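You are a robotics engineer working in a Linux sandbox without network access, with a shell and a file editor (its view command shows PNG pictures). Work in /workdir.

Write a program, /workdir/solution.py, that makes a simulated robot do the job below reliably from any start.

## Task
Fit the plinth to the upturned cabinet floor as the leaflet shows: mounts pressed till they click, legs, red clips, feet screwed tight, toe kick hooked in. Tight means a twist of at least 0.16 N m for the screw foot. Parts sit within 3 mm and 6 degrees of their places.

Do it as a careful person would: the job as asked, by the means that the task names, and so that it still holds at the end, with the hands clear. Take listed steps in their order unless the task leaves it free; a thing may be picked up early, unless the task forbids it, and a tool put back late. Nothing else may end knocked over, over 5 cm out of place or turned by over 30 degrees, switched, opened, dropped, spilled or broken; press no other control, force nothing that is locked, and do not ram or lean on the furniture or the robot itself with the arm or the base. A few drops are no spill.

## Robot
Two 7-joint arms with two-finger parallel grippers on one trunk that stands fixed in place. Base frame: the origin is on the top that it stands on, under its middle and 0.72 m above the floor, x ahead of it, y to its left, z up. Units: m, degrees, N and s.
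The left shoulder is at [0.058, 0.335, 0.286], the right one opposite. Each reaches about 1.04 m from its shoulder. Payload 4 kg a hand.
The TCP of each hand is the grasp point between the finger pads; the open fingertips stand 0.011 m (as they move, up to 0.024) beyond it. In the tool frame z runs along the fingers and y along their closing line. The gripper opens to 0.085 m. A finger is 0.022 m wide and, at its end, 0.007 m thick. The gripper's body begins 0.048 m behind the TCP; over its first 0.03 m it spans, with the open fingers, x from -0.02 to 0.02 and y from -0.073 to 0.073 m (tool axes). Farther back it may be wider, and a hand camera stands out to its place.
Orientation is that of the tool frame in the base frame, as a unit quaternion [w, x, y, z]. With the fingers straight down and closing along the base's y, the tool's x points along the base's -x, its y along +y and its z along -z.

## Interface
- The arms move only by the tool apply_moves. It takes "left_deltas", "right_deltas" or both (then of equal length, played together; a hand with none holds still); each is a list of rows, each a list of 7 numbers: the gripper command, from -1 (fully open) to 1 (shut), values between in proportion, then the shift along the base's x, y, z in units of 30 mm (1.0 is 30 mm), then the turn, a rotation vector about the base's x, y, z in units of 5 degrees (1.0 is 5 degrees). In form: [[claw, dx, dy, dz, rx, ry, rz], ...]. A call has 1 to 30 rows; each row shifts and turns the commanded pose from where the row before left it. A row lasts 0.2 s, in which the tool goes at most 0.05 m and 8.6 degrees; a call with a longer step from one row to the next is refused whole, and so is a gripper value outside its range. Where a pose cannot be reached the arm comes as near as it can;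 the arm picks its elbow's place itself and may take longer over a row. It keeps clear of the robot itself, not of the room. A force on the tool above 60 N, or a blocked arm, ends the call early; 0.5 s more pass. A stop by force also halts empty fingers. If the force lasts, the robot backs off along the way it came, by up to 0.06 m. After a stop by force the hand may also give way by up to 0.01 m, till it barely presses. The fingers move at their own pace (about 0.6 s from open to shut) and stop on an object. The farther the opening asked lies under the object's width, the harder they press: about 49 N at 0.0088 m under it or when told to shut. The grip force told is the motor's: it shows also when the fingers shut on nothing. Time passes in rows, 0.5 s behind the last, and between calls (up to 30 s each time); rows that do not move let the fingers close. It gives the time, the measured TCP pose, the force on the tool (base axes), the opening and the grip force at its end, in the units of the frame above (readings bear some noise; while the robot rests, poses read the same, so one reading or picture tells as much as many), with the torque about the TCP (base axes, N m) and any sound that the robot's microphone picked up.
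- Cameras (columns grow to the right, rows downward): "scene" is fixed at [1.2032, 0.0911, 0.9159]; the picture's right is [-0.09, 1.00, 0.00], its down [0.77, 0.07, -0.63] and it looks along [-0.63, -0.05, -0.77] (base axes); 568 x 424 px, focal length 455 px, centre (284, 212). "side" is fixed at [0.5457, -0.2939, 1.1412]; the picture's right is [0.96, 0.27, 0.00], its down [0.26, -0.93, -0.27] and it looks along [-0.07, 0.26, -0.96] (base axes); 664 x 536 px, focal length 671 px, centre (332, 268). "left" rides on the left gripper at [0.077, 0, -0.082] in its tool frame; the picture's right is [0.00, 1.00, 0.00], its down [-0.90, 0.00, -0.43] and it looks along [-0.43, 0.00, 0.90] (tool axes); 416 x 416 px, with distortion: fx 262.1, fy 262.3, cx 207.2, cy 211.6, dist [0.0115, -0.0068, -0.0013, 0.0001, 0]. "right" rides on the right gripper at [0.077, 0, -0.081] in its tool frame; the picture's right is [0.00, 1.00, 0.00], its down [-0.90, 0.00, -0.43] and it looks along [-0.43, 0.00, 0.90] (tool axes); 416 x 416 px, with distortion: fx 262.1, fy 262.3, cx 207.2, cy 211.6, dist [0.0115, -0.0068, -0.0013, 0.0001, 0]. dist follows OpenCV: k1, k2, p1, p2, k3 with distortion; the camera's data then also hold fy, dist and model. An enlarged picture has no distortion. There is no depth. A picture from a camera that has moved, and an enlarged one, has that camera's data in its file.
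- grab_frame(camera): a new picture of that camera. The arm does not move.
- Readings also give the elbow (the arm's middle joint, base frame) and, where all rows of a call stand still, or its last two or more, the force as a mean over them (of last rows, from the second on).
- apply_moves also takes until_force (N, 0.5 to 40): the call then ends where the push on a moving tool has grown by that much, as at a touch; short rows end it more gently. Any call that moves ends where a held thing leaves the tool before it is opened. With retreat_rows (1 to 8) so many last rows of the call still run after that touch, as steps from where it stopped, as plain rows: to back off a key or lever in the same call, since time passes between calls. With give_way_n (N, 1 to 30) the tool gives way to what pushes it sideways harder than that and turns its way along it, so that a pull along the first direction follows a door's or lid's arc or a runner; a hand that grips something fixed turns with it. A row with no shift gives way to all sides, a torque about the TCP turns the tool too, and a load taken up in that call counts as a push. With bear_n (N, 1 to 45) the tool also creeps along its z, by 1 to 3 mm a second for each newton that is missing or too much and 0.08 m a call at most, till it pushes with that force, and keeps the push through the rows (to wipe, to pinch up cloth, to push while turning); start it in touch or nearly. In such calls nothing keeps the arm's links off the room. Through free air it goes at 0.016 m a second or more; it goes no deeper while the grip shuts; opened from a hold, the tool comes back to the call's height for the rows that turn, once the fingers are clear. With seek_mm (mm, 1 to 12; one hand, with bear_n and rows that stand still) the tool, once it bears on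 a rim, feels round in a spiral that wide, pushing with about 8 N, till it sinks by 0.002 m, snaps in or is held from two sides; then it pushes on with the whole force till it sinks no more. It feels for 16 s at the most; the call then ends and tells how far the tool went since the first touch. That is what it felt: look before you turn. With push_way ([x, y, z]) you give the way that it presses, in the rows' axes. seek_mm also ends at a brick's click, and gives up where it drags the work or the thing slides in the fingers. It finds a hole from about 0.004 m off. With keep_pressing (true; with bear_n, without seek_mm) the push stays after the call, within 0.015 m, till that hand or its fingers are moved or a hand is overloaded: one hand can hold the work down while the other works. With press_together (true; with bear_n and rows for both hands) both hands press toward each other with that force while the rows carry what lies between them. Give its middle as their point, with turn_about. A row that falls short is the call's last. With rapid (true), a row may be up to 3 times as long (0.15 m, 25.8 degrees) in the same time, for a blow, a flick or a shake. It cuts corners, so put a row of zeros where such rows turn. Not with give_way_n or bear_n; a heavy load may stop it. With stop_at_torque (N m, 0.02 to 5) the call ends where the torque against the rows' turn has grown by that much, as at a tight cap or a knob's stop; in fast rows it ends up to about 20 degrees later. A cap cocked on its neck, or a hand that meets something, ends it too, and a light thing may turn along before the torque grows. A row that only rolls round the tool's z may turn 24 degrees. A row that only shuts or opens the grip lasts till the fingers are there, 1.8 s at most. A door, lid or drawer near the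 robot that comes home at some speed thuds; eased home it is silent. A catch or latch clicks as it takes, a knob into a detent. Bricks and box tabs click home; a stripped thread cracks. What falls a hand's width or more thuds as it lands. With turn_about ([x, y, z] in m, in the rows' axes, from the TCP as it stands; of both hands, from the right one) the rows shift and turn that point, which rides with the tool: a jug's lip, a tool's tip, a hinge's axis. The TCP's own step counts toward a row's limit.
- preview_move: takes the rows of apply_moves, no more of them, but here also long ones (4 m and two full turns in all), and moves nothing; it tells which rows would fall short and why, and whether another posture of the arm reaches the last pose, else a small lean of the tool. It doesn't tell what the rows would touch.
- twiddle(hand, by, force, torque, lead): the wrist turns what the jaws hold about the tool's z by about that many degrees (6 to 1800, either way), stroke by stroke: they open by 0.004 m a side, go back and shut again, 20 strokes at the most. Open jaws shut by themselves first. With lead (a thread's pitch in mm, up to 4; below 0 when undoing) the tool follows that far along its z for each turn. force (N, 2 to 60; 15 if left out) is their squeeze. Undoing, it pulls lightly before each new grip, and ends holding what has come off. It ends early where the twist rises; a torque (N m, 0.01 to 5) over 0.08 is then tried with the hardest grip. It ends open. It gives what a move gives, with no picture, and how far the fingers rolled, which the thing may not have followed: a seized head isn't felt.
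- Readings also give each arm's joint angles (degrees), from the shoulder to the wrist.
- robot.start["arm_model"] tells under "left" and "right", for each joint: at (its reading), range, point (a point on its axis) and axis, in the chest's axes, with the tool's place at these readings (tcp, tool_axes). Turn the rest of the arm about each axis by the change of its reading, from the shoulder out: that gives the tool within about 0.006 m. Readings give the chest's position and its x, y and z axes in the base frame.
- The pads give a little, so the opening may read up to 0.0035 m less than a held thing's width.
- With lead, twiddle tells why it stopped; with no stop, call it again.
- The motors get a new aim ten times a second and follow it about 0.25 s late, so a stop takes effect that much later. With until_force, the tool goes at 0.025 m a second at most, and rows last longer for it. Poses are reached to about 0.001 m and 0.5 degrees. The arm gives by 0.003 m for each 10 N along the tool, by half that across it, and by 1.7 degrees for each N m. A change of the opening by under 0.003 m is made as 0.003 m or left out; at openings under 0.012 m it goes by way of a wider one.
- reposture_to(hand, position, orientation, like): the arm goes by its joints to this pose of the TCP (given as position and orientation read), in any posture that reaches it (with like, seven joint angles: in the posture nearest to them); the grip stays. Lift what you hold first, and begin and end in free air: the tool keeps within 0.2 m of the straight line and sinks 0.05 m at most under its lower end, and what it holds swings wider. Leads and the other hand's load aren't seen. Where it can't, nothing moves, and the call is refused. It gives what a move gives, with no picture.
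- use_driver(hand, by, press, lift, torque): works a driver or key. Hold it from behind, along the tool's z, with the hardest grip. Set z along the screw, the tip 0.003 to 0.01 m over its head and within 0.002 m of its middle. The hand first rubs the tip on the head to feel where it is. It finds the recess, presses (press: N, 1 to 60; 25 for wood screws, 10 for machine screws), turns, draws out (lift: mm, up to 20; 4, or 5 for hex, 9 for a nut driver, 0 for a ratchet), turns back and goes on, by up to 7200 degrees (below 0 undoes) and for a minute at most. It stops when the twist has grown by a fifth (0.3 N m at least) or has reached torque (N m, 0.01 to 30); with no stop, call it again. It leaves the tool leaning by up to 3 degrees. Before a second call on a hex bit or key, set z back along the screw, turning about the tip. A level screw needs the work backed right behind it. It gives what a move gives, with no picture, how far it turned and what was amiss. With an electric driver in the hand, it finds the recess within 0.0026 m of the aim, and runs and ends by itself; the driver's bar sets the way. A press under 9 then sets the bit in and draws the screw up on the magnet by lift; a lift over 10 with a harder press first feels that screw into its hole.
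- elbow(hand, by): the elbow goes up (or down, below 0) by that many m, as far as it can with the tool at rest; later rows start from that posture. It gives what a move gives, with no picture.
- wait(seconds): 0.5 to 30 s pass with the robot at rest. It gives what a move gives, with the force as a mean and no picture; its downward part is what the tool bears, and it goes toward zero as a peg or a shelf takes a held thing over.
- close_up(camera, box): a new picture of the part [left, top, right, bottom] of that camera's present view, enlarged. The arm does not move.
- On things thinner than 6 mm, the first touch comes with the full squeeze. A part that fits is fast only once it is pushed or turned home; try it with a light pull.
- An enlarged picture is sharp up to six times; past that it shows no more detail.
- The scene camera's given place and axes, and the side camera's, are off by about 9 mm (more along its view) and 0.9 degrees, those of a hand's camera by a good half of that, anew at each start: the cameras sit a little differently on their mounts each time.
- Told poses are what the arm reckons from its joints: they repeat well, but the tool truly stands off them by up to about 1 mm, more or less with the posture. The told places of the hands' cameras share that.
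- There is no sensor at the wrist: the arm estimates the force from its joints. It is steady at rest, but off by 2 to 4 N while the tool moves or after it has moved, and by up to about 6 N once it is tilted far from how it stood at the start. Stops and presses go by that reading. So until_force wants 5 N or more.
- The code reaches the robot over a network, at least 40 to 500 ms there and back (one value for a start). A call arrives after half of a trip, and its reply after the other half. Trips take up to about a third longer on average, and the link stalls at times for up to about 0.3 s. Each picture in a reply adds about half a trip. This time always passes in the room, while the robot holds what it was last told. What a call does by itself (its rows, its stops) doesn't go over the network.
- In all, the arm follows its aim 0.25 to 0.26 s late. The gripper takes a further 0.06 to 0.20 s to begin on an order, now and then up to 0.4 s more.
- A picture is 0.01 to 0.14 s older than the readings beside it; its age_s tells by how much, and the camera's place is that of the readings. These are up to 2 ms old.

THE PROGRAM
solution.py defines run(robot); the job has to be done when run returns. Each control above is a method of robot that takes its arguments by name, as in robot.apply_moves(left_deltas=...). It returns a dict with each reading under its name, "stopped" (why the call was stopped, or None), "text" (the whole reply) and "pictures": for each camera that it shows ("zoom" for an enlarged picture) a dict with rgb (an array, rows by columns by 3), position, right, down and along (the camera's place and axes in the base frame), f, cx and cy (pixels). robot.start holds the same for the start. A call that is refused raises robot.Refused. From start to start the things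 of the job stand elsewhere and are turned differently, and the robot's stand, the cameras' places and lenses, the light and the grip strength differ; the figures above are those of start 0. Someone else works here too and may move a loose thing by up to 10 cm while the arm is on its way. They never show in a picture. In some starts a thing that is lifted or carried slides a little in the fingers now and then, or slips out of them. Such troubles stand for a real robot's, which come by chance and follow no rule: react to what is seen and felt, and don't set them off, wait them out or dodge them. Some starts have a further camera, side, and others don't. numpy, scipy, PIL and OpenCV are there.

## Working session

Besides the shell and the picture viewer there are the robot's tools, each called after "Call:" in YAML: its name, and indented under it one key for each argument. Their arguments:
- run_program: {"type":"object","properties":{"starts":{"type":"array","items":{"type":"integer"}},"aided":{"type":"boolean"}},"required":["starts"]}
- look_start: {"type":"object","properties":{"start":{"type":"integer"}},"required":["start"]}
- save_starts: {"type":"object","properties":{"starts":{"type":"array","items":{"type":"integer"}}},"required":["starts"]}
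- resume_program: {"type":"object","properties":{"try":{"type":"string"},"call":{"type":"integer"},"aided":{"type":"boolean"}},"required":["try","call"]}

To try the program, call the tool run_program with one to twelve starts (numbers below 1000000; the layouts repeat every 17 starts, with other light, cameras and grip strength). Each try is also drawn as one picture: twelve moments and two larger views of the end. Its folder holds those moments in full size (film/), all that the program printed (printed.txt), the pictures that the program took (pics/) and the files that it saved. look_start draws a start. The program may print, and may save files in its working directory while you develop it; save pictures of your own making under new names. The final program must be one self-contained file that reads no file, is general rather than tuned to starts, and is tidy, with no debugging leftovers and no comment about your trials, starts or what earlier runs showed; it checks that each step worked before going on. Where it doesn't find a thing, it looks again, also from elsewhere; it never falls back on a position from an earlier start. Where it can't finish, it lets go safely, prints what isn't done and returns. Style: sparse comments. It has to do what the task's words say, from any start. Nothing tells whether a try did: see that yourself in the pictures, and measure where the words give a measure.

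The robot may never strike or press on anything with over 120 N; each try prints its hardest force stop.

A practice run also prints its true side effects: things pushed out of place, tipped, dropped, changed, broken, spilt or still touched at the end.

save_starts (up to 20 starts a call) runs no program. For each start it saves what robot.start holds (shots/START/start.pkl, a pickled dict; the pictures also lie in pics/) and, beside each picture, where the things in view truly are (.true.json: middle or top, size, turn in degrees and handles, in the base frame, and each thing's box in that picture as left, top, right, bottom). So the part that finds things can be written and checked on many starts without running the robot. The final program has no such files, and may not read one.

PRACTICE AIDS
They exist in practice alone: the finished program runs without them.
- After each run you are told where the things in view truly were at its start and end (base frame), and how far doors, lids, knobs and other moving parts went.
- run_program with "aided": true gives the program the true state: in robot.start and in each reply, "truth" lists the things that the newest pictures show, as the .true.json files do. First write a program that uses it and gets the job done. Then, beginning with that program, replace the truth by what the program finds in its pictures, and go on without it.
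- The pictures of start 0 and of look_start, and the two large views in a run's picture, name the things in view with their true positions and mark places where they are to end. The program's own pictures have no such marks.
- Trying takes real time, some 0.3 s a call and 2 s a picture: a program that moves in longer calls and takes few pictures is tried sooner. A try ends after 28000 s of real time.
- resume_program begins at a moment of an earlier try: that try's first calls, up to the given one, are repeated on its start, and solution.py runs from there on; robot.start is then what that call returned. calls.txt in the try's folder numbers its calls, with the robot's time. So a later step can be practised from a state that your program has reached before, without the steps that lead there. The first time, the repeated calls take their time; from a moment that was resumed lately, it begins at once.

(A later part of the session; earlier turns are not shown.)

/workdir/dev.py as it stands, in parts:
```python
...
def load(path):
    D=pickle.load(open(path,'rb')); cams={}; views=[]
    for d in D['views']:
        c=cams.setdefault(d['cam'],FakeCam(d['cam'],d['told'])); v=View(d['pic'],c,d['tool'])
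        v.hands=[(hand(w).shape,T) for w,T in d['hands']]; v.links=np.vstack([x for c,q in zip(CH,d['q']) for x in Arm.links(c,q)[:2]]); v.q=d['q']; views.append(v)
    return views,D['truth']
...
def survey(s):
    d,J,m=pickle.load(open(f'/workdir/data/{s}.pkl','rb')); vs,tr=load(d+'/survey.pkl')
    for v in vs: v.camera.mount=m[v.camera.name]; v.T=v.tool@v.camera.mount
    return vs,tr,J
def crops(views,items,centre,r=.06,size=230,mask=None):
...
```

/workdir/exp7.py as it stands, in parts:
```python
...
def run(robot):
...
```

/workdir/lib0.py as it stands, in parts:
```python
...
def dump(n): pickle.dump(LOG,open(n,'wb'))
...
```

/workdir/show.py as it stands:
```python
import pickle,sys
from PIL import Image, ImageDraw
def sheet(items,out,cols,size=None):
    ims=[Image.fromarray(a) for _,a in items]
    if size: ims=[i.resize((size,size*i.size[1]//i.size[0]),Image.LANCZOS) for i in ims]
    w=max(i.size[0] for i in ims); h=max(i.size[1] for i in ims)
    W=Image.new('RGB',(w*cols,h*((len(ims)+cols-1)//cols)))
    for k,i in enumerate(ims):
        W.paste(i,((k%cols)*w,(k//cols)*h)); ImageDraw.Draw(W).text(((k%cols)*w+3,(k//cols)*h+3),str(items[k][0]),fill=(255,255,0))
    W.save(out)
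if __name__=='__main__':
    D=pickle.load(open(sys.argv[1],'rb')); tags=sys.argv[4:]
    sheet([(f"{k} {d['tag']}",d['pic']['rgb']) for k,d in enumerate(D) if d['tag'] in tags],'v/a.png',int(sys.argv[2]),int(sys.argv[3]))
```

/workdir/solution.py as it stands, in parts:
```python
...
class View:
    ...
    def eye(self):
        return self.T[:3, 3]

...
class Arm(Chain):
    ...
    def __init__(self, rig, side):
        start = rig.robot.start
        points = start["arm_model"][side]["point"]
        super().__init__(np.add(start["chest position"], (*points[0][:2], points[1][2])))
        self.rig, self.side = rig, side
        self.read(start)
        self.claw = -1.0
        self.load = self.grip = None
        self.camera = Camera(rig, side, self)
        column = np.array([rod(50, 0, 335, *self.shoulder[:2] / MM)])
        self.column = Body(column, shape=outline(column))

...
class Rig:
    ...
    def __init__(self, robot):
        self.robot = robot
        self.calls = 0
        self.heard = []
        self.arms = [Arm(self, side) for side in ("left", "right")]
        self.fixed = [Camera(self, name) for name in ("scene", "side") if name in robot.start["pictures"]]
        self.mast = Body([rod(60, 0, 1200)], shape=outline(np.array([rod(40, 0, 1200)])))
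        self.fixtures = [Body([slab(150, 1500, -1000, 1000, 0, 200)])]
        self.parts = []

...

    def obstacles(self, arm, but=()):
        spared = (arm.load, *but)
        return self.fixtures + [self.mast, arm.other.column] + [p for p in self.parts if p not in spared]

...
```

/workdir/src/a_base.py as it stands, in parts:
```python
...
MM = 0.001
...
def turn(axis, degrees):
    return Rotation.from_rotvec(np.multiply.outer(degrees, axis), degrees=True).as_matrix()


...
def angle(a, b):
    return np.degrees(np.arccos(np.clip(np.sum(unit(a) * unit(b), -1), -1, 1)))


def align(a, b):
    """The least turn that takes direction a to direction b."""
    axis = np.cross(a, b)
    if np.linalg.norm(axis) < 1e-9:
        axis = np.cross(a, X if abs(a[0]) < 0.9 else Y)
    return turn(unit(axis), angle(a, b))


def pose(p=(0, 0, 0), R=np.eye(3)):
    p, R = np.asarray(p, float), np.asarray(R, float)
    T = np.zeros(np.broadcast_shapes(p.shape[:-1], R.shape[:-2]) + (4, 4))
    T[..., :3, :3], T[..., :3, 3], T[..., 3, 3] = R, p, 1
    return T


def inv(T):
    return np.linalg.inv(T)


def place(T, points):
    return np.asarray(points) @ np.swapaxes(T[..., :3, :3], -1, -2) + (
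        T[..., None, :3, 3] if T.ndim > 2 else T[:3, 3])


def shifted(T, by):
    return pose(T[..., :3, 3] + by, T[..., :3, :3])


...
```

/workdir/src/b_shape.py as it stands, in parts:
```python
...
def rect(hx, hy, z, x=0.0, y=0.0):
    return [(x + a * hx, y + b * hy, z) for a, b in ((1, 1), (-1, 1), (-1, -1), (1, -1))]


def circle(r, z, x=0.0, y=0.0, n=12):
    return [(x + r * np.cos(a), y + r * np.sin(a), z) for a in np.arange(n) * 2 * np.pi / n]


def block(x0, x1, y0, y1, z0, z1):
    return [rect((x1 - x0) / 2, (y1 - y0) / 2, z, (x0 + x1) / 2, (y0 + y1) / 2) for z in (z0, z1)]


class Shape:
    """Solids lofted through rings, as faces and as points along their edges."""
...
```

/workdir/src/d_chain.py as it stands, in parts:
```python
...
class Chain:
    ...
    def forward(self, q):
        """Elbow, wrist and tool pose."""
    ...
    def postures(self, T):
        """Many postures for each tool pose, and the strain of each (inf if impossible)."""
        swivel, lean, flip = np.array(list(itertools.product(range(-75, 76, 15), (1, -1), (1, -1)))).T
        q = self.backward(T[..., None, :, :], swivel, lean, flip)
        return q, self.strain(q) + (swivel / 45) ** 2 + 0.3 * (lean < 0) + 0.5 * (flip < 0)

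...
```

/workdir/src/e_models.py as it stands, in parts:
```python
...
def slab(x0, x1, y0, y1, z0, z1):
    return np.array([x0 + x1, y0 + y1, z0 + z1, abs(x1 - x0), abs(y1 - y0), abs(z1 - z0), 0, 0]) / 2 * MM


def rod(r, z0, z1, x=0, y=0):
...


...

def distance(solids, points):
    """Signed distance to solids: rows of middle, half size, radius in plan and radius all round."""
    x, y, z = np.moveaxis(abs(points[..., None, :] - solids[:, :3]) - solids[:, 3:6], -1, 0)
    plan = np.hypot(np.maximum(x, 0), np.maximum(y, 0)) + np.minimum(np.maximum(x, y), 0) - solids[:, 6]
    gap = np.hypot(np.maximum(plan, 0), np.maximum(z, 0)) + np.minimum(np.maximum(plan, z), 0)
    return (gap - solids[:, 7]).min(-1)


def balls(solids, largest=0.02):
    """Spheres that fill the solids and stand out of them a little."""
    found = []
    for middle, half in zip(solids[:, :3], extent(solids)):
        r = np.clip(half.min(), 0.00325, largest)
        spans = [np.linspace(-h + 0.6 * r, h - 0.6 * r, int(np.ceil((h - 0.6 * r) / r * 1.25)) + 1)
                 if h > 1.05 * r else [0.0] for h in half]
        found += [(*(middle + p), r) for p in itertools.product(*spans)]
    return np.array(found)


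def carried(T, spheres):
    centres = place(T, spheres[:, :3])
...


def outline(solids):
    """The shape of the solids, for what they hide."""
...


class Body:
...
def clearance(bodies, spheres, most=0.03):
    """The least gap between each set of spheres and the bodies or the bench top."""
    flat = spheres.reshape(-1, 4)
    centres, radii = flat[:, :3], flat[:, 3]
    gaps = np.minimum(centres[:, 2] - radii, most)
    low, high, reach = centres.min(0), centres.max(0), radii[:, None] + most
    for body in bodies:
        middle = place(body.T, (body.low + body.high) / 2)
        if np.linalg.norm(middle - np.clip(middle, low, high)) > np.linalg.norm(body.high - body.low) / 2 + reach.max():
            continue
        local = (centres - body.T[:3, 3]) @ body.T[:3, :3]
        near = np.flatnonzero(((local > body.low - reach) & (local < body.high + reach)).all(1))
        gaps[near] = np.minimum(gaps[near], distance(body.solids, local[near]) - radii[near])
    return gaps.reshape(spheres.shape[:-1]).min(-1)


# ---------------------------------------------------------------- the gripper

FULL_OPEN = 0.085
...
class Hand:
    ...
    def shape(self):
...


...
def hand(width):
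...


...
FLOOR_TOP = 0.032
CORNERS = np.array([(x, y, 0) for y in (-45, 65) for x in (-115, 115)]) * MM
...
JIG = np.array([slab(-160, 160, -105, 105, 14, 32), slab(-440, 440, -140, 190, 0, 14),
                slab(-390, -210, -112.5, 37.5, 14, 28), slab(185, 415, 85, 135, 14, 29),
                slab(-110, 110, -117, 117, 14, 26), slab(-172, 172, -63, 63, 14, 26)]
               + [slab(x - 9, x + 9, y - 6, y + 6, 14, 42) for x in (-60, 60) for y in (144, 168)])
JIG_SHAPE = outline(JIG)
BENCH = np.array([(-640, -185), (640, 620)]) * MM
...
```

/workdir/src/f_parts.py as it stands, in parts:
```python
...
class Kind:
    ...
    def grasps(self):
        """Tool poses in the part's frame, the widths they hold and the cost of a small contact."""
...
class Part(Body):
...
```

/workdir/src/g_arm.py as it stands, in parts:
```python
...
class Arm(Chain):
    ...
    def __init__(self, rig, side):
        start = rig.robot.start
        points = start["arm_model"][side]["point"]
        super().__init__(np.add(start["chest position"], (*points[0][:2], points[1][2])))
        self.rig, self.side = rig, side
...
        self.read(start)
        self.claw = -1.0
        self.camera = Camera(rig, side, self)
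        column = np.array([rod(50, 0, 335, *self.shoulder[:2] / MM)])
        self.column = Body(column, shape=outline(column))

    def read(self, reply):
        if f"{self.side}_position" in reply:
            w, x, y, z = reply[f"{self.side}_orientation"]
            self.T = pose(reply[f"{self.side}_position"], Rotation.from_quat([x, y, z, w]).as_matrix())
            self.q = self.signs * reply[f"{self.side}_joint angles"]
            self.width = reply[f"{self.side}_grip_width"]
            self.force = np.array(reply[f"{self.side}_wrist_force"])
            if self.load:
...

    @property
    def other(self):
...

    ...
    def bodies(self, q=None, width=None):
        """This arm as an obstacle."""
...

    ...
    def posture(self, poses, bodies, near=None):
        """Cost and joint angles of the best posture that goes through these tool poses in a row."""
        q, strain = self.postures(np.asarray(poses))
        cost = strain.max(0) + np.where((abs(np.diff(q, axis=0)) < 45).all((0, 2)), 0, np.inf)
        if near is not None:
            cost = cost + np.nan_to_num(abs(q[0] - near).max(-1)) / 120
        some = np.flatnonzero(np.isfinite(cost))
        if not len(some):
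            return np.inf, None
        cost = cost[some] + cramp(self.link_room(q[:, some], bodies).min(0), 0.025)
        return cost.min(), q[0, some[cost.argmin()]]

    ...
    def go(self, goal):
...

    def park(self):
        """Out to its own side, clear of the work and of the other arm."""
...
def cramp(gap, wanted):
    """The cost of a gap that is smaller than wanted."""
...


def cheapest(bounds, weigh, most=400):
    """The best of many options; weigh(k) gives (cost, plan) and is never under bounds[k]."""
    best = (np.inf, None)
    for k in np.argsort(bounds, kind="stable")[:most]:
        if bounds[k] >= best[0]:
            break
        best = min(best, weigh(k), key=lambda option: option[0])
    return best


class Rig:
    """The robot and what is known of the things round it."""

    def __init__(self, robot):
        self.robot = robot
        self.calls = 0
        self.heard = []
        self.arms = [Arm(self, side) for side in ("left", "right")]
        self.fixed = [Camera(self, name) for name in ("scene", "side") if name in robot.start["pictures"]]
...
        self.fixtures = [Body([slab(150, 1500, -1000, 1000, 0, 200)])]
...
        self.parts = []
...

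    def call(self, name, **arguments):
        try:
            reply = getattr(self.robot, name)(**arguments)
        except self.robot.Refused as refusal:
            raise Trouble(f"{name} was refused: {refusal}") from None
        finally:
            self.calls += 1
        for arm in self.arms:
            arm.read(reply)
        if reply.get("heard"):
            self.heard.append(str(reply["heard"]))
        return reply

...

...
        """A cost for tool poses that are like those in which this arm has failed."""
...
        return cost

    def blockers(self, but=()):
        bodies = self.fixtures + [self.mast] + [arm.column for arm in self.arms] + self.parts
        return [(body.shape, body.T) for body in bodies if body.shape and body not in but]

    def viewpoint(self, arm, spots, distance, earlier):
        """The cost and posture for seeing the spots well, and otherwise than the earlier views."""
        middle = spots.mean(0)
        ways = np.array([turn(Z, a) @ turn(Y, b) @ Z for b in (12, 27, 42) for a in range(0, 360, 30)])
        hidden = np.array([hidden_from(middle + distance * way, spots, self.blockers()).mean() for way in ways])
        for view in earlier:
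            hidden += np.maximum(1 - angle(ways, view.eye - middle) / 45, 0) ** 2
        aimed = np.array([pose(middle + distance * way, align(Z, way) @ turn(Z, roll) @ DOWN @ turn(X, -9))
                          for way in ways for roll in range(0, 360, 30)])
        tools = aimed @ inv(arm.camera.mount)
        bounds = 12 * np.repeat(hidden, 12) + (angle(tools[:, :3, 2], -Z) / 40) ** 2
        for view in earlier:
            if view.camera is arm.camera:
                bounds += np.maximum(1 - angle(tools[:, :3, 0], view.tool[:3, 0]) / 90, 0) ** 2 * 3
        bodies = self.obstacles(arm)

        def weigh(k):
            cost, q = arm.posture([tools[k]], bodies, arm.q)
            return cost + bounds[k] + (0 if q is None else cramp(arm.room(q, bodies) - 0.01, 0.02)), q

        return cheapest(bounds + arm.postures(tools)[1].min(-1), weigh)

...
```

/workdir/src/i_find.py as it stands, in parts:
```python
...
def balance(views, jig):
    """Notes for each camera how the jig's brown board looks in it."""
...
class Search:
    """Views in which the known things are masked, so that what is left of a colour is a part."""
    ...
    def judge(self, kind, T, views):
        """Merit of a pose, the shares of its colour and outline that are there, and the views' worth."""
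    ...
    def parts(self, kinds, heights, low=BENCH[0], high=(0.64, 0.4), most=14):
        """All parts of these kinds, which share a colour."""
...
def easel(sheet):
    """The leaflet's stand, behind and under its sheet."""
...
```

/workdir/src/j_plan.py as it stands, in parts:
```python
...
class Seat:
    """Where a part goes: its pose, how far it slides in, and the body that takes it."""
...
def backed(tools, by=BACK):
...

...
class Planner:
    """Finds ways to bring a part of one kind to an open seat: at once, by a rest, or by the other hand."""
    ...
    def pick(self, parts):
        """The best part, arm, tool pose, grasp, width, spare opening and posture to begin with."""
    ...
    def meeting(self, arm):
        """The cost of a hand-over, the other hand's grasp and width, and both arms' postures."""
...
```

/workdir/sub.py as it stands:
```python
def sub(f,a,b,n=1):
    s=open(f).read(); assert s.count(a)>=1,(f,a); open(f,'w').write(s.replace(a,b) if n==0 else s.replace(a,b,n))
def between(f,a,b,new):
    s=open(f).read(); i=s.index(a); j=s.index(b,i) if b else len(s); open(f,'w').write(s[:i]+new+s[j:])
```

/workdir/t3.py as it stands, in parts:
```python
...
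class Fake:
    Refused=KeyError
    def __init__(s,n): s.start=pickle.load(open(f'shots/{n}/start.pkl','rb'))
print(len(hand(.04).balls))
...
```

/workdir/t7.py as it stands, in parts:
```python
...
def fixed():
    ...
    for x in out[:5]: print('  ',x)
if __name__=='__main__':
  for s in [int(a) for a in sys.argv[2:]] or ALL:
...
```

View /workdir/start0/pics/000_scene.png

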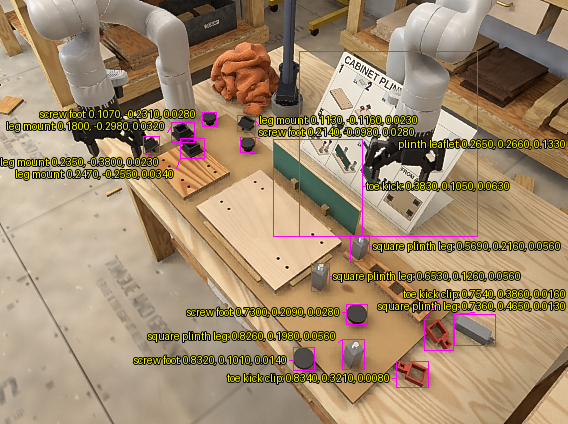

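View /workdir/start0/pics/000_side.png

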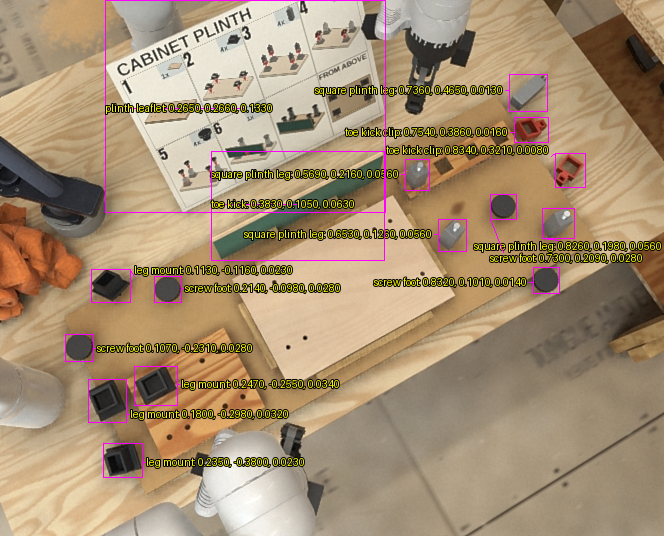

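```bash
cd /workdir && cat > edit1.py <<'EOF'
from sub import *
f='src/g_arm.py'
sub(f,"""        self.load = self.grip = None
        self.camera = Camera""","""        self.camera = Camera""")
sub(f,"""        self.rig, self.side = rig, side
        self.read(start)""","""        self.rig, self.side = rig, side
        self.load = self.grip = self.held = None
        self.read(start)""")
sub(f,"""            self.force = np.array(reply[f"{self.side}_wrist_force"])
""","""            self.force = np.array(reply[f"{self.side}_wrist_force"])
            if self.load:
                self.load.T = self.T @ self.grip
""")
between(f,"""        self.mast = Body([rod(60""","""    def call(self, name""","""        mast = np.array([rod(50, 0, 75), slab(-105, 70, -35, 35, 60, 125), rod(27, 110, 1200)])
        self.mast = Body(mast + (0, 0, 0, 0, 0, 0, 0, 0.01), shape=outline(mast))
        self.fixtures = [Body([slab(150, 1500, -1000, 1000, 0, 200)])]
        self.jig = None
        self.parts = []
        self.failures = []

""")
between(f,"""    def obstacles(self, arm, but=()):""","""    def blockers""","""    def obstacles(self, arm=None, but=()):
        spared = (*but, *(one.load for one in self.arms))
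        columns = [one.column for one in self.arms if one is not arm]
        return self.fixtures + [self.mast] + columns + [part for part in self.parts if part not in spared]

    def shunned(self, arm, tools):
        \"\"\"A cost for tool poses that are like those in which this arm has failed.\"\"\"
        cost = np.zeros(len(tools))
        for one, T in self.failures:
            alike = np.sum(tools[:, :3, :3] * T[:3, :3], (1, 2)) > 1 + 2 * np.cos(np.radians(25))
            cost += 2.0 * (one is arm) * (alike & (np.linalg.norm(tools[:, :3, 3] - T[:3, 3], axis=1) < 0.02))
        return cost

""")
sub('src/e_models.py',"BENCH = np.array([(-640, -185), (640, 620)]) * MM","""BENCH = np.array([(-640, -185), (640, 620)]) * MM
NEXT_TABLE = np.array([slab(653, 1400, -450, 470, 0, 182), slab(695, 1400, -450, 470, 182, 290)])""")
EOF
python3 edit1.py && cat > t12.py <<'EOF'
from t7 import *
for s in [int(a) for a in sys.argv[1:]]:
    vs,tr,J=survey(s); balance(vs,J)
    S=Search(vs,J,fixed()); S.trace=[]; found=[]
    for kinds,hs,most in (((LEAFLET,),(.1,),1),((KICK,),(.05,),1),((MOUNT,FOOT),(.016,),14),((CLIP,),(.008,),4),((LEG,),(.013,.04),6)):
        found+=S.parts(kinds,hs,most=most)
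        if found and found[-1].kind is LEAFLET is kinds[0]: S.add(easel(found[-1].T))
    pickle.dump([(p.kind.name,p.T,Search(vs,J,fixed()).judge(p.kind,p.T,vs)) for p in found],open(f'data/parts{s}.pkl','wb')); print(s,len(found),end=' | ',flush=True)
EOF
export OMP_NUM_THREADS=1 OPENBLAS_NUM_THREADS=1; ls shots; (python3 t12.py 0 1 2 3 4 5 6 7 > v/o1.txt & python3 t12.py 8 9 10 11 12 13 14 15 50 > v/o2.txt; wait); cat v/o1.txt v/o2.txt
```

```text
0
1
10
1001
11
12
13
14
15
17
18
2
3
4
5
50
6
67
7
8
9
0 16 | 1 16 | 2 17 | 3 16 | 4 16 | 5 16 | 6 16 | 7 16 | 8 16 | 9 16 | 10 16 | 11 16 | 12 16 | 13 16 | 14 16 | 15 16 | 50 16 | 
```

```bash
cd /workdir && cat > t13.py <<'EOF'
from dev import *
import os
KINDS={k.name:k for k in (MOUNT,LEG,CLIP,FOOT,KICK,LEAFLET)}
if os.path.exists('data/grasps.pkl') and 'fresh' not in sys.argv:
    for n,g in pickle.load(open('data/grasps.pkl','rb')).items(): KINDS[n].__dict__['grasps']=g
else: pickle.dump({n:k.grasps for n,k in KINDS.items() if k is not LEAFLET},open('data/grasps.pkl','wb'))
class Fake:
    class Refused(Exception): pass
    def __init__(s,n): s.start=pickle.load(open(f'shots/{n}/start.pkl','rb'))
def setq(arm,q):
    arm.q=q; arm.T=arm.forward(q)[2]
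    if arm.load: arm.load.T=arm.T@arm.grip
def world(s):
    rig=Rig(Fake(s)); d,J,m=pickle.load(open(f'data/{s}.pkl','rb')); rig.jig=J
    ps=[Part(KINDS[n],T) for n,T,j in pickle.load(open(f'data/parts{s}.pkl','rb'))]
    if s==2: ps=ps[:-1]
    rig.parts=ps[1:]; rig.fixtures=[Body(JIG,J,JIG_SHAPE),Body(NEXT_TABLE,J),ps[0],easel(ps[0].T),Body([slab(-680,-374,236,440,0,144)],J)]
    for arm in rig.arms:
        arm.swing=lambda q,arm=arm:(rig.moves.append(abs(q-arm.q).max()/20+1),setq(arm,q))
        arm.slide=lambda T,arm=arm:slide(arm,T)
    rig.moves=[]
    return rig
def slide(arm,T):
    q,st=arm.postures(T); c=np.nan_to_num(abs(q-arm.q).max(-1),nan=999); setq(arm,q[c.argmin()])
def seats(rig,kind):
    at=lambda c,z,a=0:rig.jig@pose(c+z*MM*Z,turn(Z,a))
    return {MOUNT:[Seat(at(c,38),.012) for c in CORNERS],LEG:[Seat(at(c,78.5),.019) for c in CORNERS],CLIP:[Seat(at(c,64),.064) for c in CORNERS[:2]],
      FOOT:[Seat(at(c,132),.002) for c in CORNERS],KICK:[Seat(at(-94.25*MM*Y,81),.055)]}[kind]
def sim(s):
    rig=world(s); out=[]; t0=time.time()
    for arm in rig.arms: slide(arm,shifted(arm.T,Z*max(0,.38-arm.T[2,3])))
    for arm in rig.arms: arm.park()
    for kind in (MOUNT,LEG,CLIP,FOOT,KICK):
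        todo=seats(rig,kind); n=0; out.append('|'+kind.name[0])
        while todo and n<10:
            n+=1
            loose=[p for p in rig.parts if p.kind is kind and not p.seated]
            cost,plan=Planner(rig,kind,todo,loose).pick(loose)
            if plan is None: out.append('NOPICK'); break
            part,arm,tool,grasp,width,spare,q=plan
            txt=f"{arm.side[0]}{cost:.0f}"+('' if spare==.009 else f's{spare*1e3:.0f}')
            try:
                arm.other.park(); arm.width=min(.085,width+2*spare); arm.go(q); slide(arm,tool)
                arm.load,arm.held,arm.width=part,width,width; arm.grip=inv(grasp); slide(arm,shifted(tool,LIFT*Z))
                while True:
                    P=Planner(rig,kind,todo,[]); c,put=P.put(arm,todo,STEEPEST[kind]); rest=False
                    if c>7:
                        c2,put2=P.put(arm,P.rests,70); c3,meet=P.meeting(arm) if c2>3 else (np.inf,None)
                        if c3+10<min(c,c2+7):
                            g2,w2,q1,q2=meet; arm.other.park(); arm.go(q1); o=arm.other; o.width=w2+.012; o.go(q2); slide(o,part.T@g2)
                            o.load,o.held,o.width,o.grip=part,w2,w2,inv(g2); arm.load=None; arm.width+=.01; slide(arm,backed(arm.T)); arm.park(); arm=o; txt+=f'H{c3:.0f}'; continue
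                        if c2+7<c: c,put,rest=c2,put2,True
                    break
                if put is None: out.append(txt+'NOPUT'); break
                seat,goal,q=put; arm.go(q); slide(arm,goal@inv(arm.grip)); part.T=goal; arm.load=None; arm.width+=.01; slide(arm,backed(arm.T))
                txt+=f"{'R' if rest else ''}>{c:.0f}"
                if not rest: todo.remove(seat); part.seated=True
                if kind is FOOT and not rest: part.T=shifted(goal,-.011*Z)
            except Trouble as e: txt+=str(e); out.append(txt); break
            out.append(txt)
    print(s,' '.join(out),f'cpu {time.time()-t0:.0f} moves {len(rig.moves)} {sum(rig.moves):.0f}s',flush=True)
if __name__=='__main__':
    for s in sys.argv[1:]:
        if s!='fresh': sim(int(s))
EOF
export OMP_NUM_THREADS=1 OPENBLAS_NUM_THREADS=1; timeout 550 python3 t13.py 0 1
```

```text
0 |m l1>0 l1>1 r3>1 l4>2 |l l0>0 l0>0 l1>1 l11H1>1 |c l2>1 l21s30>1 |f l2>0 l2>0 l4>0 l10R>1 r2>0 |t r1>0 cpu 328 moves 57 167s
```

```bash
cd /workdir && export OMP_NUM_THREADS=1 OPENBLAS_NUM_THREADS=1; cat > t14.py <<'EOF'
from t13 import *
import cProfile,pstats
rig=world(0)
for arm in rig.arms: slide(arm,shifted(arm.T,Z*max(0,.38-arm.T[2,3])))
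for arm in rig.arms: arm.park()
def f():
  for kind in (MOUNT,LEG,CLIP,FOOT,KICK):
    t0=time.time(); loose=[p for p in rig.parts if p.kind is kind]; c,plan=Planner(rig,kind,seats(rig,kind),loose).pick(loose); print(kind.name,c,round(time.time()-t0))
cProfile.run('f()','v/prof'); pstats.Stats('v/prof').sort_stats('tottime').print_stats(10)
print(len(hand(.04).balls),[len(k.balls) for k in KINDS.values()])
EOF
timeout 550 python3 t14.py | cut -c1-150
```

```text
mount 1.4781854403625996 14
leg 0.6802161897812976 40
clip 2.3598941970954326 12
foot 2.49545742820941 20
toe kick 0.7750410800512963 10
Wed Dec 30 07:50:21 2026    v/prof

         2729877 function calls in 96.022 seconds

   Ordered by: internal time
   List reduced from 190 to 10 due to restriction <10>

   ncalls  tottime  percall  cumtime  percall filename:lineno(function)
     2556   45.369    0.018   86.831    0.034 /workdir/src/e_models.py:53(clearance)
   111545   27.280    0.000   27.280    0.000 {method 'reduce' of 'numpy.ufunc' objects}
     9480   14.022    0.001   15.206    0.002 /workdir/src/e_models.py:15(distance)
     1524    2.096    0.001    5.857    0.004 /workdir/src/d_chain.py:39(backward)
    35506    1.417    0.000    1.480    0.000 /workdir/src/a_base.py:56(place)
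    23447    1.322    0.000    1.414    0.000 /workdir/src/d_chain.py:8(about)
     1819    0.877    0.000    2.194    0.001 /workdir/src/e_models.py:34(carried)
    12192    0.255    0.000    0.255    0.000 /workdir/src/a_base.py:65(heading)
    10703    0.241    0.000    1.298    0.000 /workdir/src/a_base.py:33(angle)


243 [242, 56, 141, 54, 738, 234]
```

```bash
cd /workdir && cat > edit2.py <<'EOF'
from sub import *
f='src/e_models.py'
between(f,"def distance(solids","def balls(",'''def distance(solids, points):
    """Signed distance to solids: rows of middle, half size, radius in plan and radius all round."""
    x, y, z = (abs(points[..., k] - solids[:, k].reshape((-1,) + (1,) * (points.ndim - 1))).T - solids[:, k + 3]
               for k in range(3))

    def corner(a, b):
        return np.sqrt(np.maximum(a, 0) ** 2 + np.maximum(b, 0) ** 2) + np.minimum(np.maximum(a, b), 0)

    return (corner(corner(x, y) - solids[:, 6], z) - solids[:, 7]).T.min(0)


''')
between(f,"    flat = spheres.reshape(-1, 4)","# ---------------------------------------------------------------- the gripper",'''    flat = np.ascontiguousarray(spheres.reshape(-1, 4).T)
    centres, radii = flat[:3], flat[3]
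    gaps = np.minimum(centres[2] - radii, most)
    low, high = (centres - radii).min(1), (centres + radii).max(1)
    for body in bodies:
        middle = place(body.T, (body.low + body.high) / 2)
        reach = abs(body.T[:3, :3]) @ (body.high - body.low) / 2 + most
        if (middle + reach > low).all() and (middle - reach < high).all():
            near = np.flatnonzero(abs(centres[2] - middle[2]) - radii < reach[2])
            for k in (0, 1):
                near = near[abs(centres[k, near] - middle[k]) - radii[near] < reach[k]]
            local = (centres[:, near].T - body.T[:3, 3]) @ body.T[:3, :3]
            gaps[near] = np.minimum(gaps[near], distance(body.solids, local) - radii[near])
    return gaps.reshape(spheres.shape[:-1]).min(-1)


''')
between('src/g_arm.py',"def cheapest(","class Rig:",'''def ranked(bounds, weigh, most=None):
    """Options from the cheapest up; weigh(k) gives (cost, plan), and the cost is never under bounds[k]."""
    waiting = []
    for k in np.argsort(bounds, kind="stable")[:np.isfinite(bounds).sum()][:most]:
        while waiting and waiting[0][0] <= bounds[k] + 0.1:
            yield heapq.heappop(waiting)[::2]
        cost, plan = weigh(k)
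        if np.isfinite(cost):
            heapq.heappush(waiting, (cost, k, plan))
    yield from (option[::2] for option in sorted(waiting))


def cheapest(bounds, weigh, most=None):
    return next(ranked(bounds, weigh, most), (np.inf, None))


''')
sub('src/g_arm.py',"return cheapest(bounds + arm.postures(tools)[1].min(-1), weigh)","return cheapest(bounds + arm.postures(tools)[1].min(-1), weigh, 400)")
sub('src/g_arm.py',"cost = cost + np.nan_to_num(abs(q[0] - near).max(-1)) / 120","cost = cost + np.nan_to_num(abs(q[0] - near).max(-1)) / 150")
EOF
python3 edit2.py && cat > src/j_plan.py <<'EOF'
# ---------------------------------------------------------------- choosing grasps

BACK = 0.08
LIFT = 0.08
STEEPEST = {MOUNT: 33, LEG: 63, CLIP: 33, FOOT: 12, KICK: 18}
RESTING, HANDING = 7, 10


class Seat:
    """Where a part goes: its pose, how far it slides in, and the parts that take it."""

    def __init__(self, T, depth=0.0, bases=()):
        self.T, self.depth, self.bases = T, depth, bases
        self.hover = depth + 0.045
        self.part = None


def backed(tools, by=BACK):
    return tools @ pose(-by * Z)


def tilt(tools):
    return angle(tools[..., :3, 2], -Z)


def crowding(tool, width, bodies, spare, rise=0.0):
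    """The cost of narrow gaps as the hand comes in along its axis, spare wider a side, and goes up shut."""
    coming = carried(np.array([backed(tool, by) for by in (0, 0.02, 0.045, BACK)]), hand(width + 2 * spare).balls)
    going = carried(shifted(tool, np.arange(0, rise + 0.001, 0.025)[:, None] * Z), hand(width).balls)
    return cramp(clearance(bodies, np.vstack([*coming, *going]), 0.005), 0.005)


def reaching(arm, tools, cost):
    """Adds the arm's least strain in each pose to the cost."""
    cost = cost.copy()
    k = np.flatnonzero(np.isfinite(cost))
    if len(k):
        cost[k] += arm.postures(tools[k])[1].min(-1)
    return cost


class Planner:
    """Finds ways to bring a part of one kind to an open seat: at once, by a rest, or by the other hand."""

    def __init__(self, rig, kind, seats, moving=()):
        self.rig, self.kind = rig, kind
        self.bodies = {arm: rig.obstacles(arm, moving) for arm in rig.arms}
        low = kind.shape.corners[:, 2].min()
        rests = [Seat(rig.jig @ pose((0, y, FLOOR_TOP - low), turn(Z, a)))
                 for y in (0.01, 0.07, -0.05) for a in range(0, 1 if kind.round else 360 // len(kind.turns), 30)]
        loose = [part for part in rig.obstacles(None, moving) if isinstance(part, Part) and not part.seated]
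        self.ways = [[(seat, seat.T @ spin) for seat in some if clearance(loose, carried(seat.T, kind.balls)) > 0.002
                      for spin in kind.turns] for some in (seats, rests)]

    def leaning(self, grasps, resting):
        """The cost of setting a part down with a slanted hand."""
        steepest = 70 if resting else STEEPEST[self.kind]
        return np.where(tilt(grasps) < steepest, 2 * (tilt(grasps) / max(steepest, 30)) ** 2, np.inf) + RESTING * resting

    def put(self, arm, grasp, width, resting=False):
        """The cost, then the seat or rest, the part's pose there and the posture over it."""
        ways = self.ways[resting]
        tools = np.reshape([goal @ grasp for _, goal in ways], (-1, 4, 4))
        cost = self.leaning(grasp, resting) + self.rig.shunned(arm, tools)

        def weigh(k):
            tool, hover = tools[k], ways[k][0].hover
            narrow = crowding(tool, width, self.bodies[arm], 0.005, hover)
            if np.isinf(narrow):
                return np.inf, None
            more, q = arm.posture([shifted(tool, hover * Z), tool, backed(tool)], self.bodies[arm], arm.q)
            return cost[k] + narrow + more, (*ways[k], q)

        return cheapest(reaching(arm, tools, cost), weigh)

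    @functools.cache
    def putting(self, arm, g, resting=False):
        grasps, widths, _ = self.kind.grasps
        return self.put(arm, grasps[g], widths[g], resting)[0]

    def takings(self, arm, grasp, width):
        """The grasps and widths by which the other hand could take the part over, the best first."""
        grasps, widths, costs = self.kind.grasps
        aloft = pose(2 * Z)
        theirs = (self.kind.turns[:, None] @ grasps).reshape(-1, 4, 4)
        holder = [Body(hand(width + 2 * spare).solids, aloft @ backed(grasp, by))
                  for spare, by in ((0, 0), (0.005, 0), (0.005, 0.03))]
        apart = np.where(angle(theirs[:, :3, 2], grasp[:3, 2]) > 55, HANDING, np.inf)

        def weigh(k):
            g = k % len(grasps)
            cost = apart[k] + costs[g] + crowding(aloft @ theirs[k], widths[g], holder, 0.006)
            return cost + (self.putting(arm.other, g) if np.isfinite(cost) else 0), (theirs[k], widths[g])

        return ranked(apart + np.tile(costs + self.leaning(grasps, False), len(self.kind.turns)), weigh)

    def pick(self, parts):
        """The cost, then the best part, arm, tool pose, grasp, width, spare opening and posture to begin with."""
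        grasps, widths, costs = self.kind.grasps
        ahead = np.minimum.reduce([self.leaning(grasps, False), self.leaning(grasps, True), HANDING + 1 + 0 * costs])

        @functools.cache
        def onward(arm, g):
            cost = self.putting(arm, g)
            if cost > RESTING:
                cost = min(cost, self.putting(arm, g, True))
            if cost > HANDING + 1:
                cost = min(cost, next(self.takings(arm, grasps[g], widths[g]), [np.inf])[0])
            return cost

        def weigh(k):
            _, cost, part, arm, tool, g, spare = options[k]
            cost += crowding(tool, widths[g], self.rig.obstacles(arm, [part]), spare, LIFT)
            if spare > 0.02:
                cost += cramp(clearance([part], carried(tool, hand(FULL_OPEN).balls)), 0.005)
            if np.isinf(cost):
                return np.inf, None
            more, q = arm.posture([backed(tool), tool, shifted(tool, LIFT * Z)], self.rig.obstacles(arm), arm.q)
            return cost + more + (0 if q is None else onward(arm, g)), (part, arm, tool, grasps[g], widths[g], spare, q)

        found = (np.inf, None)
        for spare, twist, extra in ((0.009, 0, 0), (0.004, 0, 3), (0.03, 22, 14), (0.03, -22, 14),
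                                    (0.03, 42, 17), (0.03, -42, 17)):
            options = []
            for part, arm in itertools.product(parts, self.rig.arms) if extra + 1 < found[0] else ():
                spun = pose(part.T[:3, 3], turn(Z, twist) @ part.T[:3, :3])
                tools = (spun @ self.kind.turns[:, None] @ grasps).reshape(-1, 4, 4)
                some = np.flatnonzero(tilt(tools) < 72)
                tools, g = tools[some], some % len(grasps)
                cost = extra + costs[g] + (tilt(tools) / 50) ** 2 + self.rig.shunned(arm, tools)
                bounds = reaching(arm, tools, cost + ahead[g])
                options += [(bounds[k], cost[k], part, arm, tools[k], g[k], spare)
                            for k in np.flatnonzero(bounds < found[0])]
            found = min(found, cheapest([option[0] for option in options], weigh), key=lambda option: option[0])
        return found

    def meeting(self, arm):
        """The cost of a hand-over, then the other hand's grasp and width, and both arms' postures."""
        grasp = inv(arm.grip)
        found = (np.inf, None)
        for cost, (theirs, width) in itertools.islice(self.takings(arm, grasp, arm.held), 4):
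            across = align(grasp[:3, 2] - theirs[:3, 2], -arm.out * Y)
            poses = np.array([pose(place(self.rig.jig, (0, 0.02, z)), turn(Z, a) @ turn(X, b) @ turn(Y, c) @ across)
                              for z in (0.19, 0.25, 0.32) for a in (0, -30, 30) for b in (0, -30, 30)
                              for c in range(0, 360, 30)])
            costs = cost + 15 * (poses[:, 2, 3] - 0.19) + self.rig.shunned(arm, poses @ grasp)

            def weigh(k):
                mine, other = poses[k] @ grasp, poses[k] @ theirs
                gap = min(clearance(self.bodies[arm], np.vstack([
                    carried(mine, hand(arm.held).balls), carried(poses[k], self.kind.balls)])),
                    clearance(self.bodies[arm.other], carried(other, hand(width + 0.012).balls)))
                first, q = arm.posture([mine, backed(mine)], self.bodies[arm], arm.q)
                if q is None:
                    return np.inf, None
                second, p = arm.other.posture([backed(other), other], self.bodies[arm.other] + arm.bodies(q)[:1],
                                              arm.other.q)
                return costs[k] + cramp(gap - 0.01, 0.02) + first + second, (theirs, width, q, p)

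            bounds = reaching(arm, poses @ grasp, reaching(arm.other, poses @ theirs, costs))
            found = min(found, cheapest(bounds, weigh), key=lambda option: option[0])
        return found
EOF
python3 - <<'EOF'
from sub import *
f='t13.py'
between(f,"                    P=Planner(rig,kind,todo,[])","                            g2,w2","""                    P=Planner(rig,kind,todo,[]); c,put=P.put(arm,inv(arm.grip),arm.held); rest=False
                    if c>7:
                        c2,put2=P.put(arm,inv(arm.grip),arm.held,True); c3,meet=P.meeting(arm) if min(c,c2)>11 else (np.inf,None)
                        if c3<min(c,c2):
""")
sub(f,"if c2+7<c:","if c2<c:")
EOF
export OMP_NUM_THREADS=1 OPENBLAS_NUM_THREADS=1; timeout 550 python3 t14.py | cut -c1-150
```

```text
mount 1.7037093500939253 1
leg 1.0049660845872983 7
clip 3.056307834782355 0
foot 2.787031847400548 3
toe kick 1.2008678386307963 0
Wed Dec 30 07:51:48 2026    v/prof

         7237135 function calls (7236100 primitive calls) in 12.290 seconds

   Ordered by: internal time
   List reduced from 190 to 10 due to restriction <10>

   ncalls  tottime  percall  cumtime  percall filename:lineno(function)
    12565    1.697    0.000    3.827    0.000 /workdir/src/e_models.py:56(clearance)
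     4317    1.546    0.000    5.103    0.001 /workdir/src/d_chain.py:39(backward)
   430167    1.418    0.000    1.418    0.000 {method 'reduce' of 'numpy.ufunc' objects}
    79706    1.084    0.000    1.163    0.000 /workdir/src/d_chain.py:8(about)
   180581    0.564    0.000    0.780    0.000 /workdir/src/a_base.py:56(place)
    44586    0.305    0.000    0.305    0.000 /workdir/src/e_models.py:20(corner)
     3986    0.295    0.000    3.676    0.001 /workdir/src/g_arm.py:109(link_room)
   331547    0.260    0.000    0.260    0.000 {built-in method builtins.abs}
    74589    0.253    0.000    0.844    0.000 /workdir/src/a_base.py:21(unit)


243 [242, 56, 141, 54, 738, 234]
```

```bash
cd /workdir && export OMP_NUM_THREADS=1 OPENBLAS_NUM_THREADS=1; (timeout 570 python3 t13.py 0 1 2 3 4 5 6 7 > v/o1.txt 2>&1 & timeout 570 python3 t13.py 8 9 10 11 12 13 14 15 50 > v/o2.txt 2>&1; wait); cat v/o1.txt v/o2.txt | cut -c1-220
```

```text
0 |m l2>0 l2>1 l4>2 r4>1 |l r1>0 l1>0 l2>1 l12H12>1 |c l3>1 l22s30>1 |f l2>0 l3>0 l4>0 l11R>8 l2>0 |t l1>0 cpu 36 moves 52 167s
1 |m l2>0 l1>0 l2>1 r2>0 |l l1>0 l1>0 l2>1 l12H12>1 |c l2>1 r21s30>2 |f l2>0 l2>0 l4>0 r14H14>1 |t l2>2 cpu 51 moves 60 218s
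2 |m l2>0 r2>0 l3>1 l5>3 |l l1>0 l1>0 l2>1 l3>2 |c l2>1 l3>1 |f l2>0 l2>0 l2>0 l10R>8 l2>0 |t l1>0 cpu 35 moves 48 162s
3 |m l2>0 l3>1 l10R>8 l1>0 l27s30R>8 r2>0 |l l1>0 l1>0 l1>0 l12H12>1 |c l3>1 r6>3 |f l2>0 l2>0 l9R>7 l2>0 l15H14>1 |t l1>0 cpu 62 moves 66 218s
4 |m l2>0 l1>0 l3>1 l4>2 |l l1>0 l1>0 l1>0 l4>2 |c l3>1 l12s4>1 |f l2>0 l2>0 l4>0 l10R>8 l2>0 |t l1>0 cpu 32 moves 51 147s
5 |m l2>0 r2>0 r2>1 l3>1 |l l1>0 l1>0 l1>0 l1>0 |c l2>1 r4>1 |f l3>0 l2>0 l3>0 l14H14>1 |t l2>1 cpu 27 moves 55 182s
6 |m l1>0 l1>0 l2>1 l2>1 |l l1>0 l1>0 l1>0 l1>0 |c l2>1 l7>4 |f l2>0 l2>0 l14H14>1 NOPICK |t r1>0 cpu 51 moves 48 146s
7 |m r1>0 r1>0 r2>1 r2>1 |l r1>0 r1>0 l1>0 r12H11>0 |c l2>1 l3>2 |f l2>0 l2>0 r2>0 NOPICK |t l1>0 cpu 63 moves 49 156s
8 |m r1>0 r1>0 r2>0 l3>0 |l l1>0 l1>0 r1>0 r1>1 |c l2>1 l5>3 |f l2>0 l2>0 r2>0 r2>0 |t r1>1 cpu 40 moves 50 152s
9 |m l1>0 l2>1 l2>1 r4>2 |l l1>0 l2>1 l12H11>1 l12H12>0 |c l2>0 l9>7 |f l3>0 l4>0 l14H14>1 l15H13>0 |t r1>0 cpu 59 moves 66 230s
10 |m l2>0 l1>0 l1>0 l2>1 |l l1>0 l1>0 l1>0 l2>1 |c l3>2 l3>2 |f l2>0 l2>0 l9R>7 l2>0 l16H14>1 |t r1>0 cpu 27 moves 52 157s
11 |m r1>0 r1>0 r1>1 r2>1 |l r1>0 l1>0 l1>0 l1>1 |c l2>0 l6>4 |f l2>0 l2>0 r2>0 r2>0 |t r1>1 cpu 39 moves 45 132s
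12 |m r1>0 r1>0 r2>1 l3>1 |l l1>0 l1>0 l1>0 l1>1 |c l2>1 l12R>7 r2>1 |f r2>0 r2>0 l2>0 l14H13>0 |t l1>0 cpu 43 moves 54 177s
13 |m r1>0 r2>1 l2>1 l2>1 |l l1>0 l1>0 l0>0 l12H11>0 |c r3>1 l3>1 |f l2>0 l2>0 l2>0 l3>1 |t r1>0 cpu 32 moves 52 151s
14 |m r1>0 l2>0 r3>1 l10R>8 r1>0 |l r1>0 l1>0 l2>1 l12H12>0 |c l3>1 l4>1 |f l2>0 l2>0 l2>0 l3>1 |t r1>0 cpu 31 moves 60 176s
15 |m l2>0 l2>1 l13H12>0 r19s30>2 |l l1>0 l1>0 l1>0 l1>1 |c l2>1 r3>1 |f l3>0 l3>0 l3>0 l9R>7 l2>0 |t l1>0 cpu 33 moves 54 164s
50 |m r2>0 l2>0 l10R>8 l1>0 r14H12>1 |l l1>0 l1>0 l1>0 l1>0 |c l2>1 l6>2 |f l2>0 l2>0 l4>0 l9s4>0 |t r1>0 cpu 32 moves 56 176s
```

```bash
cd /workdir && export OMP_NUM_THREADS=1 OPENBLAS_NUM_THREADS=1; cat > t15.py <<'EOF'
from t13 import *
for s,k in ((0,CLIP),(1,CLIP),(3,MOUNT),(6,FOOT),(7,FOOT),(15,MOUNT),(4,CLIP),(12,CLIP),(50,FOOT)):
    rig=world(s); print(s)
    order=[MOUNT,LEG,CLIP,FOOT,KICK]; rig.parts=[p for p in rig.parts if order.index(p.kind)>=order.index(k)]
    for arm in rig.arms: slide(arm,shifted(arm.T,Z*max(0,.38-arm.T[2,3])))
    for arm in rig.arms: arm.park()
    for p in [p for p in rig.parts if p.kind is k]:
        keep=rig.parts; rig.parts=[x for x in keep if x is p or x.kind is not k]
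        c,plan=Planner(rig,k,seats(rig,k),[p]).pick([p]); rig.parts=keep
        if c>8:
            L=inv(rig.jig)@p.T
            print('  ',k.name,'cost',round(c,1),'base',(p.T[:3,3]*1e3).round(),'jig',(L[:3,3]*1e3).round(),'z',L[:3,2].round(2),'x',p.T[:3,0].round(2),'near',[(x.kind.name,round(1e3*np.linalg.norm(x.T[:3,3]-p.T[:3,3]))) for x in keep if x is not p and np.linalg.norm(x.T[:3,3]-p.T[:3,3])<.09], plan and (plan[1].side,round(tilt(plan[2])),plan[4]))
EOF
timeout 550 python3 t15.py
```

```text
0
   clip cost 22.0 base [838. 331.   8.] jig [481.   1.   8.] z [-0. -0.  1.] x [ 0.93 -0.37 -0.  ] near [] ('left', 15, np.float64(0.057))
1
   clip cost 21.7 base [767.  38.  15.] jig [ 224. -157.   15.] z [-0.07 -0.46  0.88] x [ 0.53 -0.71 -0.47] near [] ('right', 31, np.float64(0.036000000000000004))
3
   mount cost 10.2 base [ 113. -250.   23.] jig [-442.  103.   23.] z [-0.46  0.16  0.87] x [-0.55 -0.71 -0.44] near [('mount', 75)] ('left', 21, np.float64(0.036000000000000004))
   mount cost 27.1 base [  74. -157.   23.] jig [-404.  197.   23.] z [-0.16  0.49  0.86] x [ 0.42 -0.8   0.44] near [] ('left', 37, np.float64(0.036000000000000004))
6
   foot cost inf base [ 66. -69.  14.] jig [-347.  265.   14.] z [-0.   -0.01 -1.  ] x [ 0.98 -0.19  0.  ] near [] None
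   foot cost 14.1 base [468. 304.  13.] jig [201. 245.  13.] z [ 0. -0. -1.] x [-0.27 -0.96 -0.  ] near [] ('left', 0, np.float64(0.0262))
7
   foot cost 14.0 base [585. 545.  14.] jig [501. -26.  14.] z [-0.    0.01 -1.  ] x [-0.91 -0.42  0.01] near [] ('left', 0, np.float64(0.0262))
15
   mount cost 19.4 base [116. -87.  16.] jig [-325.  217.   16.] z [0.27 0.43 0.86] x [-0.98 -0.21 -0.  ] near [] ('right', 42, np.float64(0.036000000000000004))
   mount cost 12.9 base [181. -17.  21.] jig [-230.  220.   21.] z [ 0.34  0.92 -0.19] x [-0.91 -0.42 -0.  ] near [] ('left', 4, np.float64(0.056))
4
   clip cost 11.8 base [839. 317.   8.] jig [472.  -9.   8.] z [-0.    0.01  1.  ] x [-0.84  0.54 -0.01] near [] ('left', 15, np.float64(0.057))
12
50
   foot cost 8.8 base [  88. -164.   28.] jig [-399.  181.   28.] z [-0.01  0.01  1.  ] x [1.   0.08 0.01] near [] ('left', 1, np.float64(0.0426))
```

```bash
cd /workdir && export OMP_NUM_THREADS=1 OPENBLAS_NUM_THREADS=1; cat > t16.py <<'EOF'
from t13 import *
items=[]
for s,c in ((6,(66,-69,40)),(3,(74,-157,40))):
    vs,tr,J=survey(s); rig=world(s)
    rag=outline(rig.fixtures[-1].solids); 
    mast=np.array([rod(50, 0, 75), slab(-105, 70, -35, 35, 60, 125), rod(27, 110, 400)])
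    sh=Shape([[circle(r, z + q * hz, x, y) if r else rect(hx, hy, z + q * hz, x, y) for q in (-1, 1)] for x, y, z, hx, hy, hz, r, _ in mast / MM],6)
    rg=Shape([block(-680,-374,236,440,0,144)],8)
    items+=crops(vs,[(sh,np.eye(4)),(rg,J)],np.array(c)*MM,.2,400)[:4]
sheet(items,'v/a.png',4)
EOF
python3 t16.py
```

```text
(no output)
```

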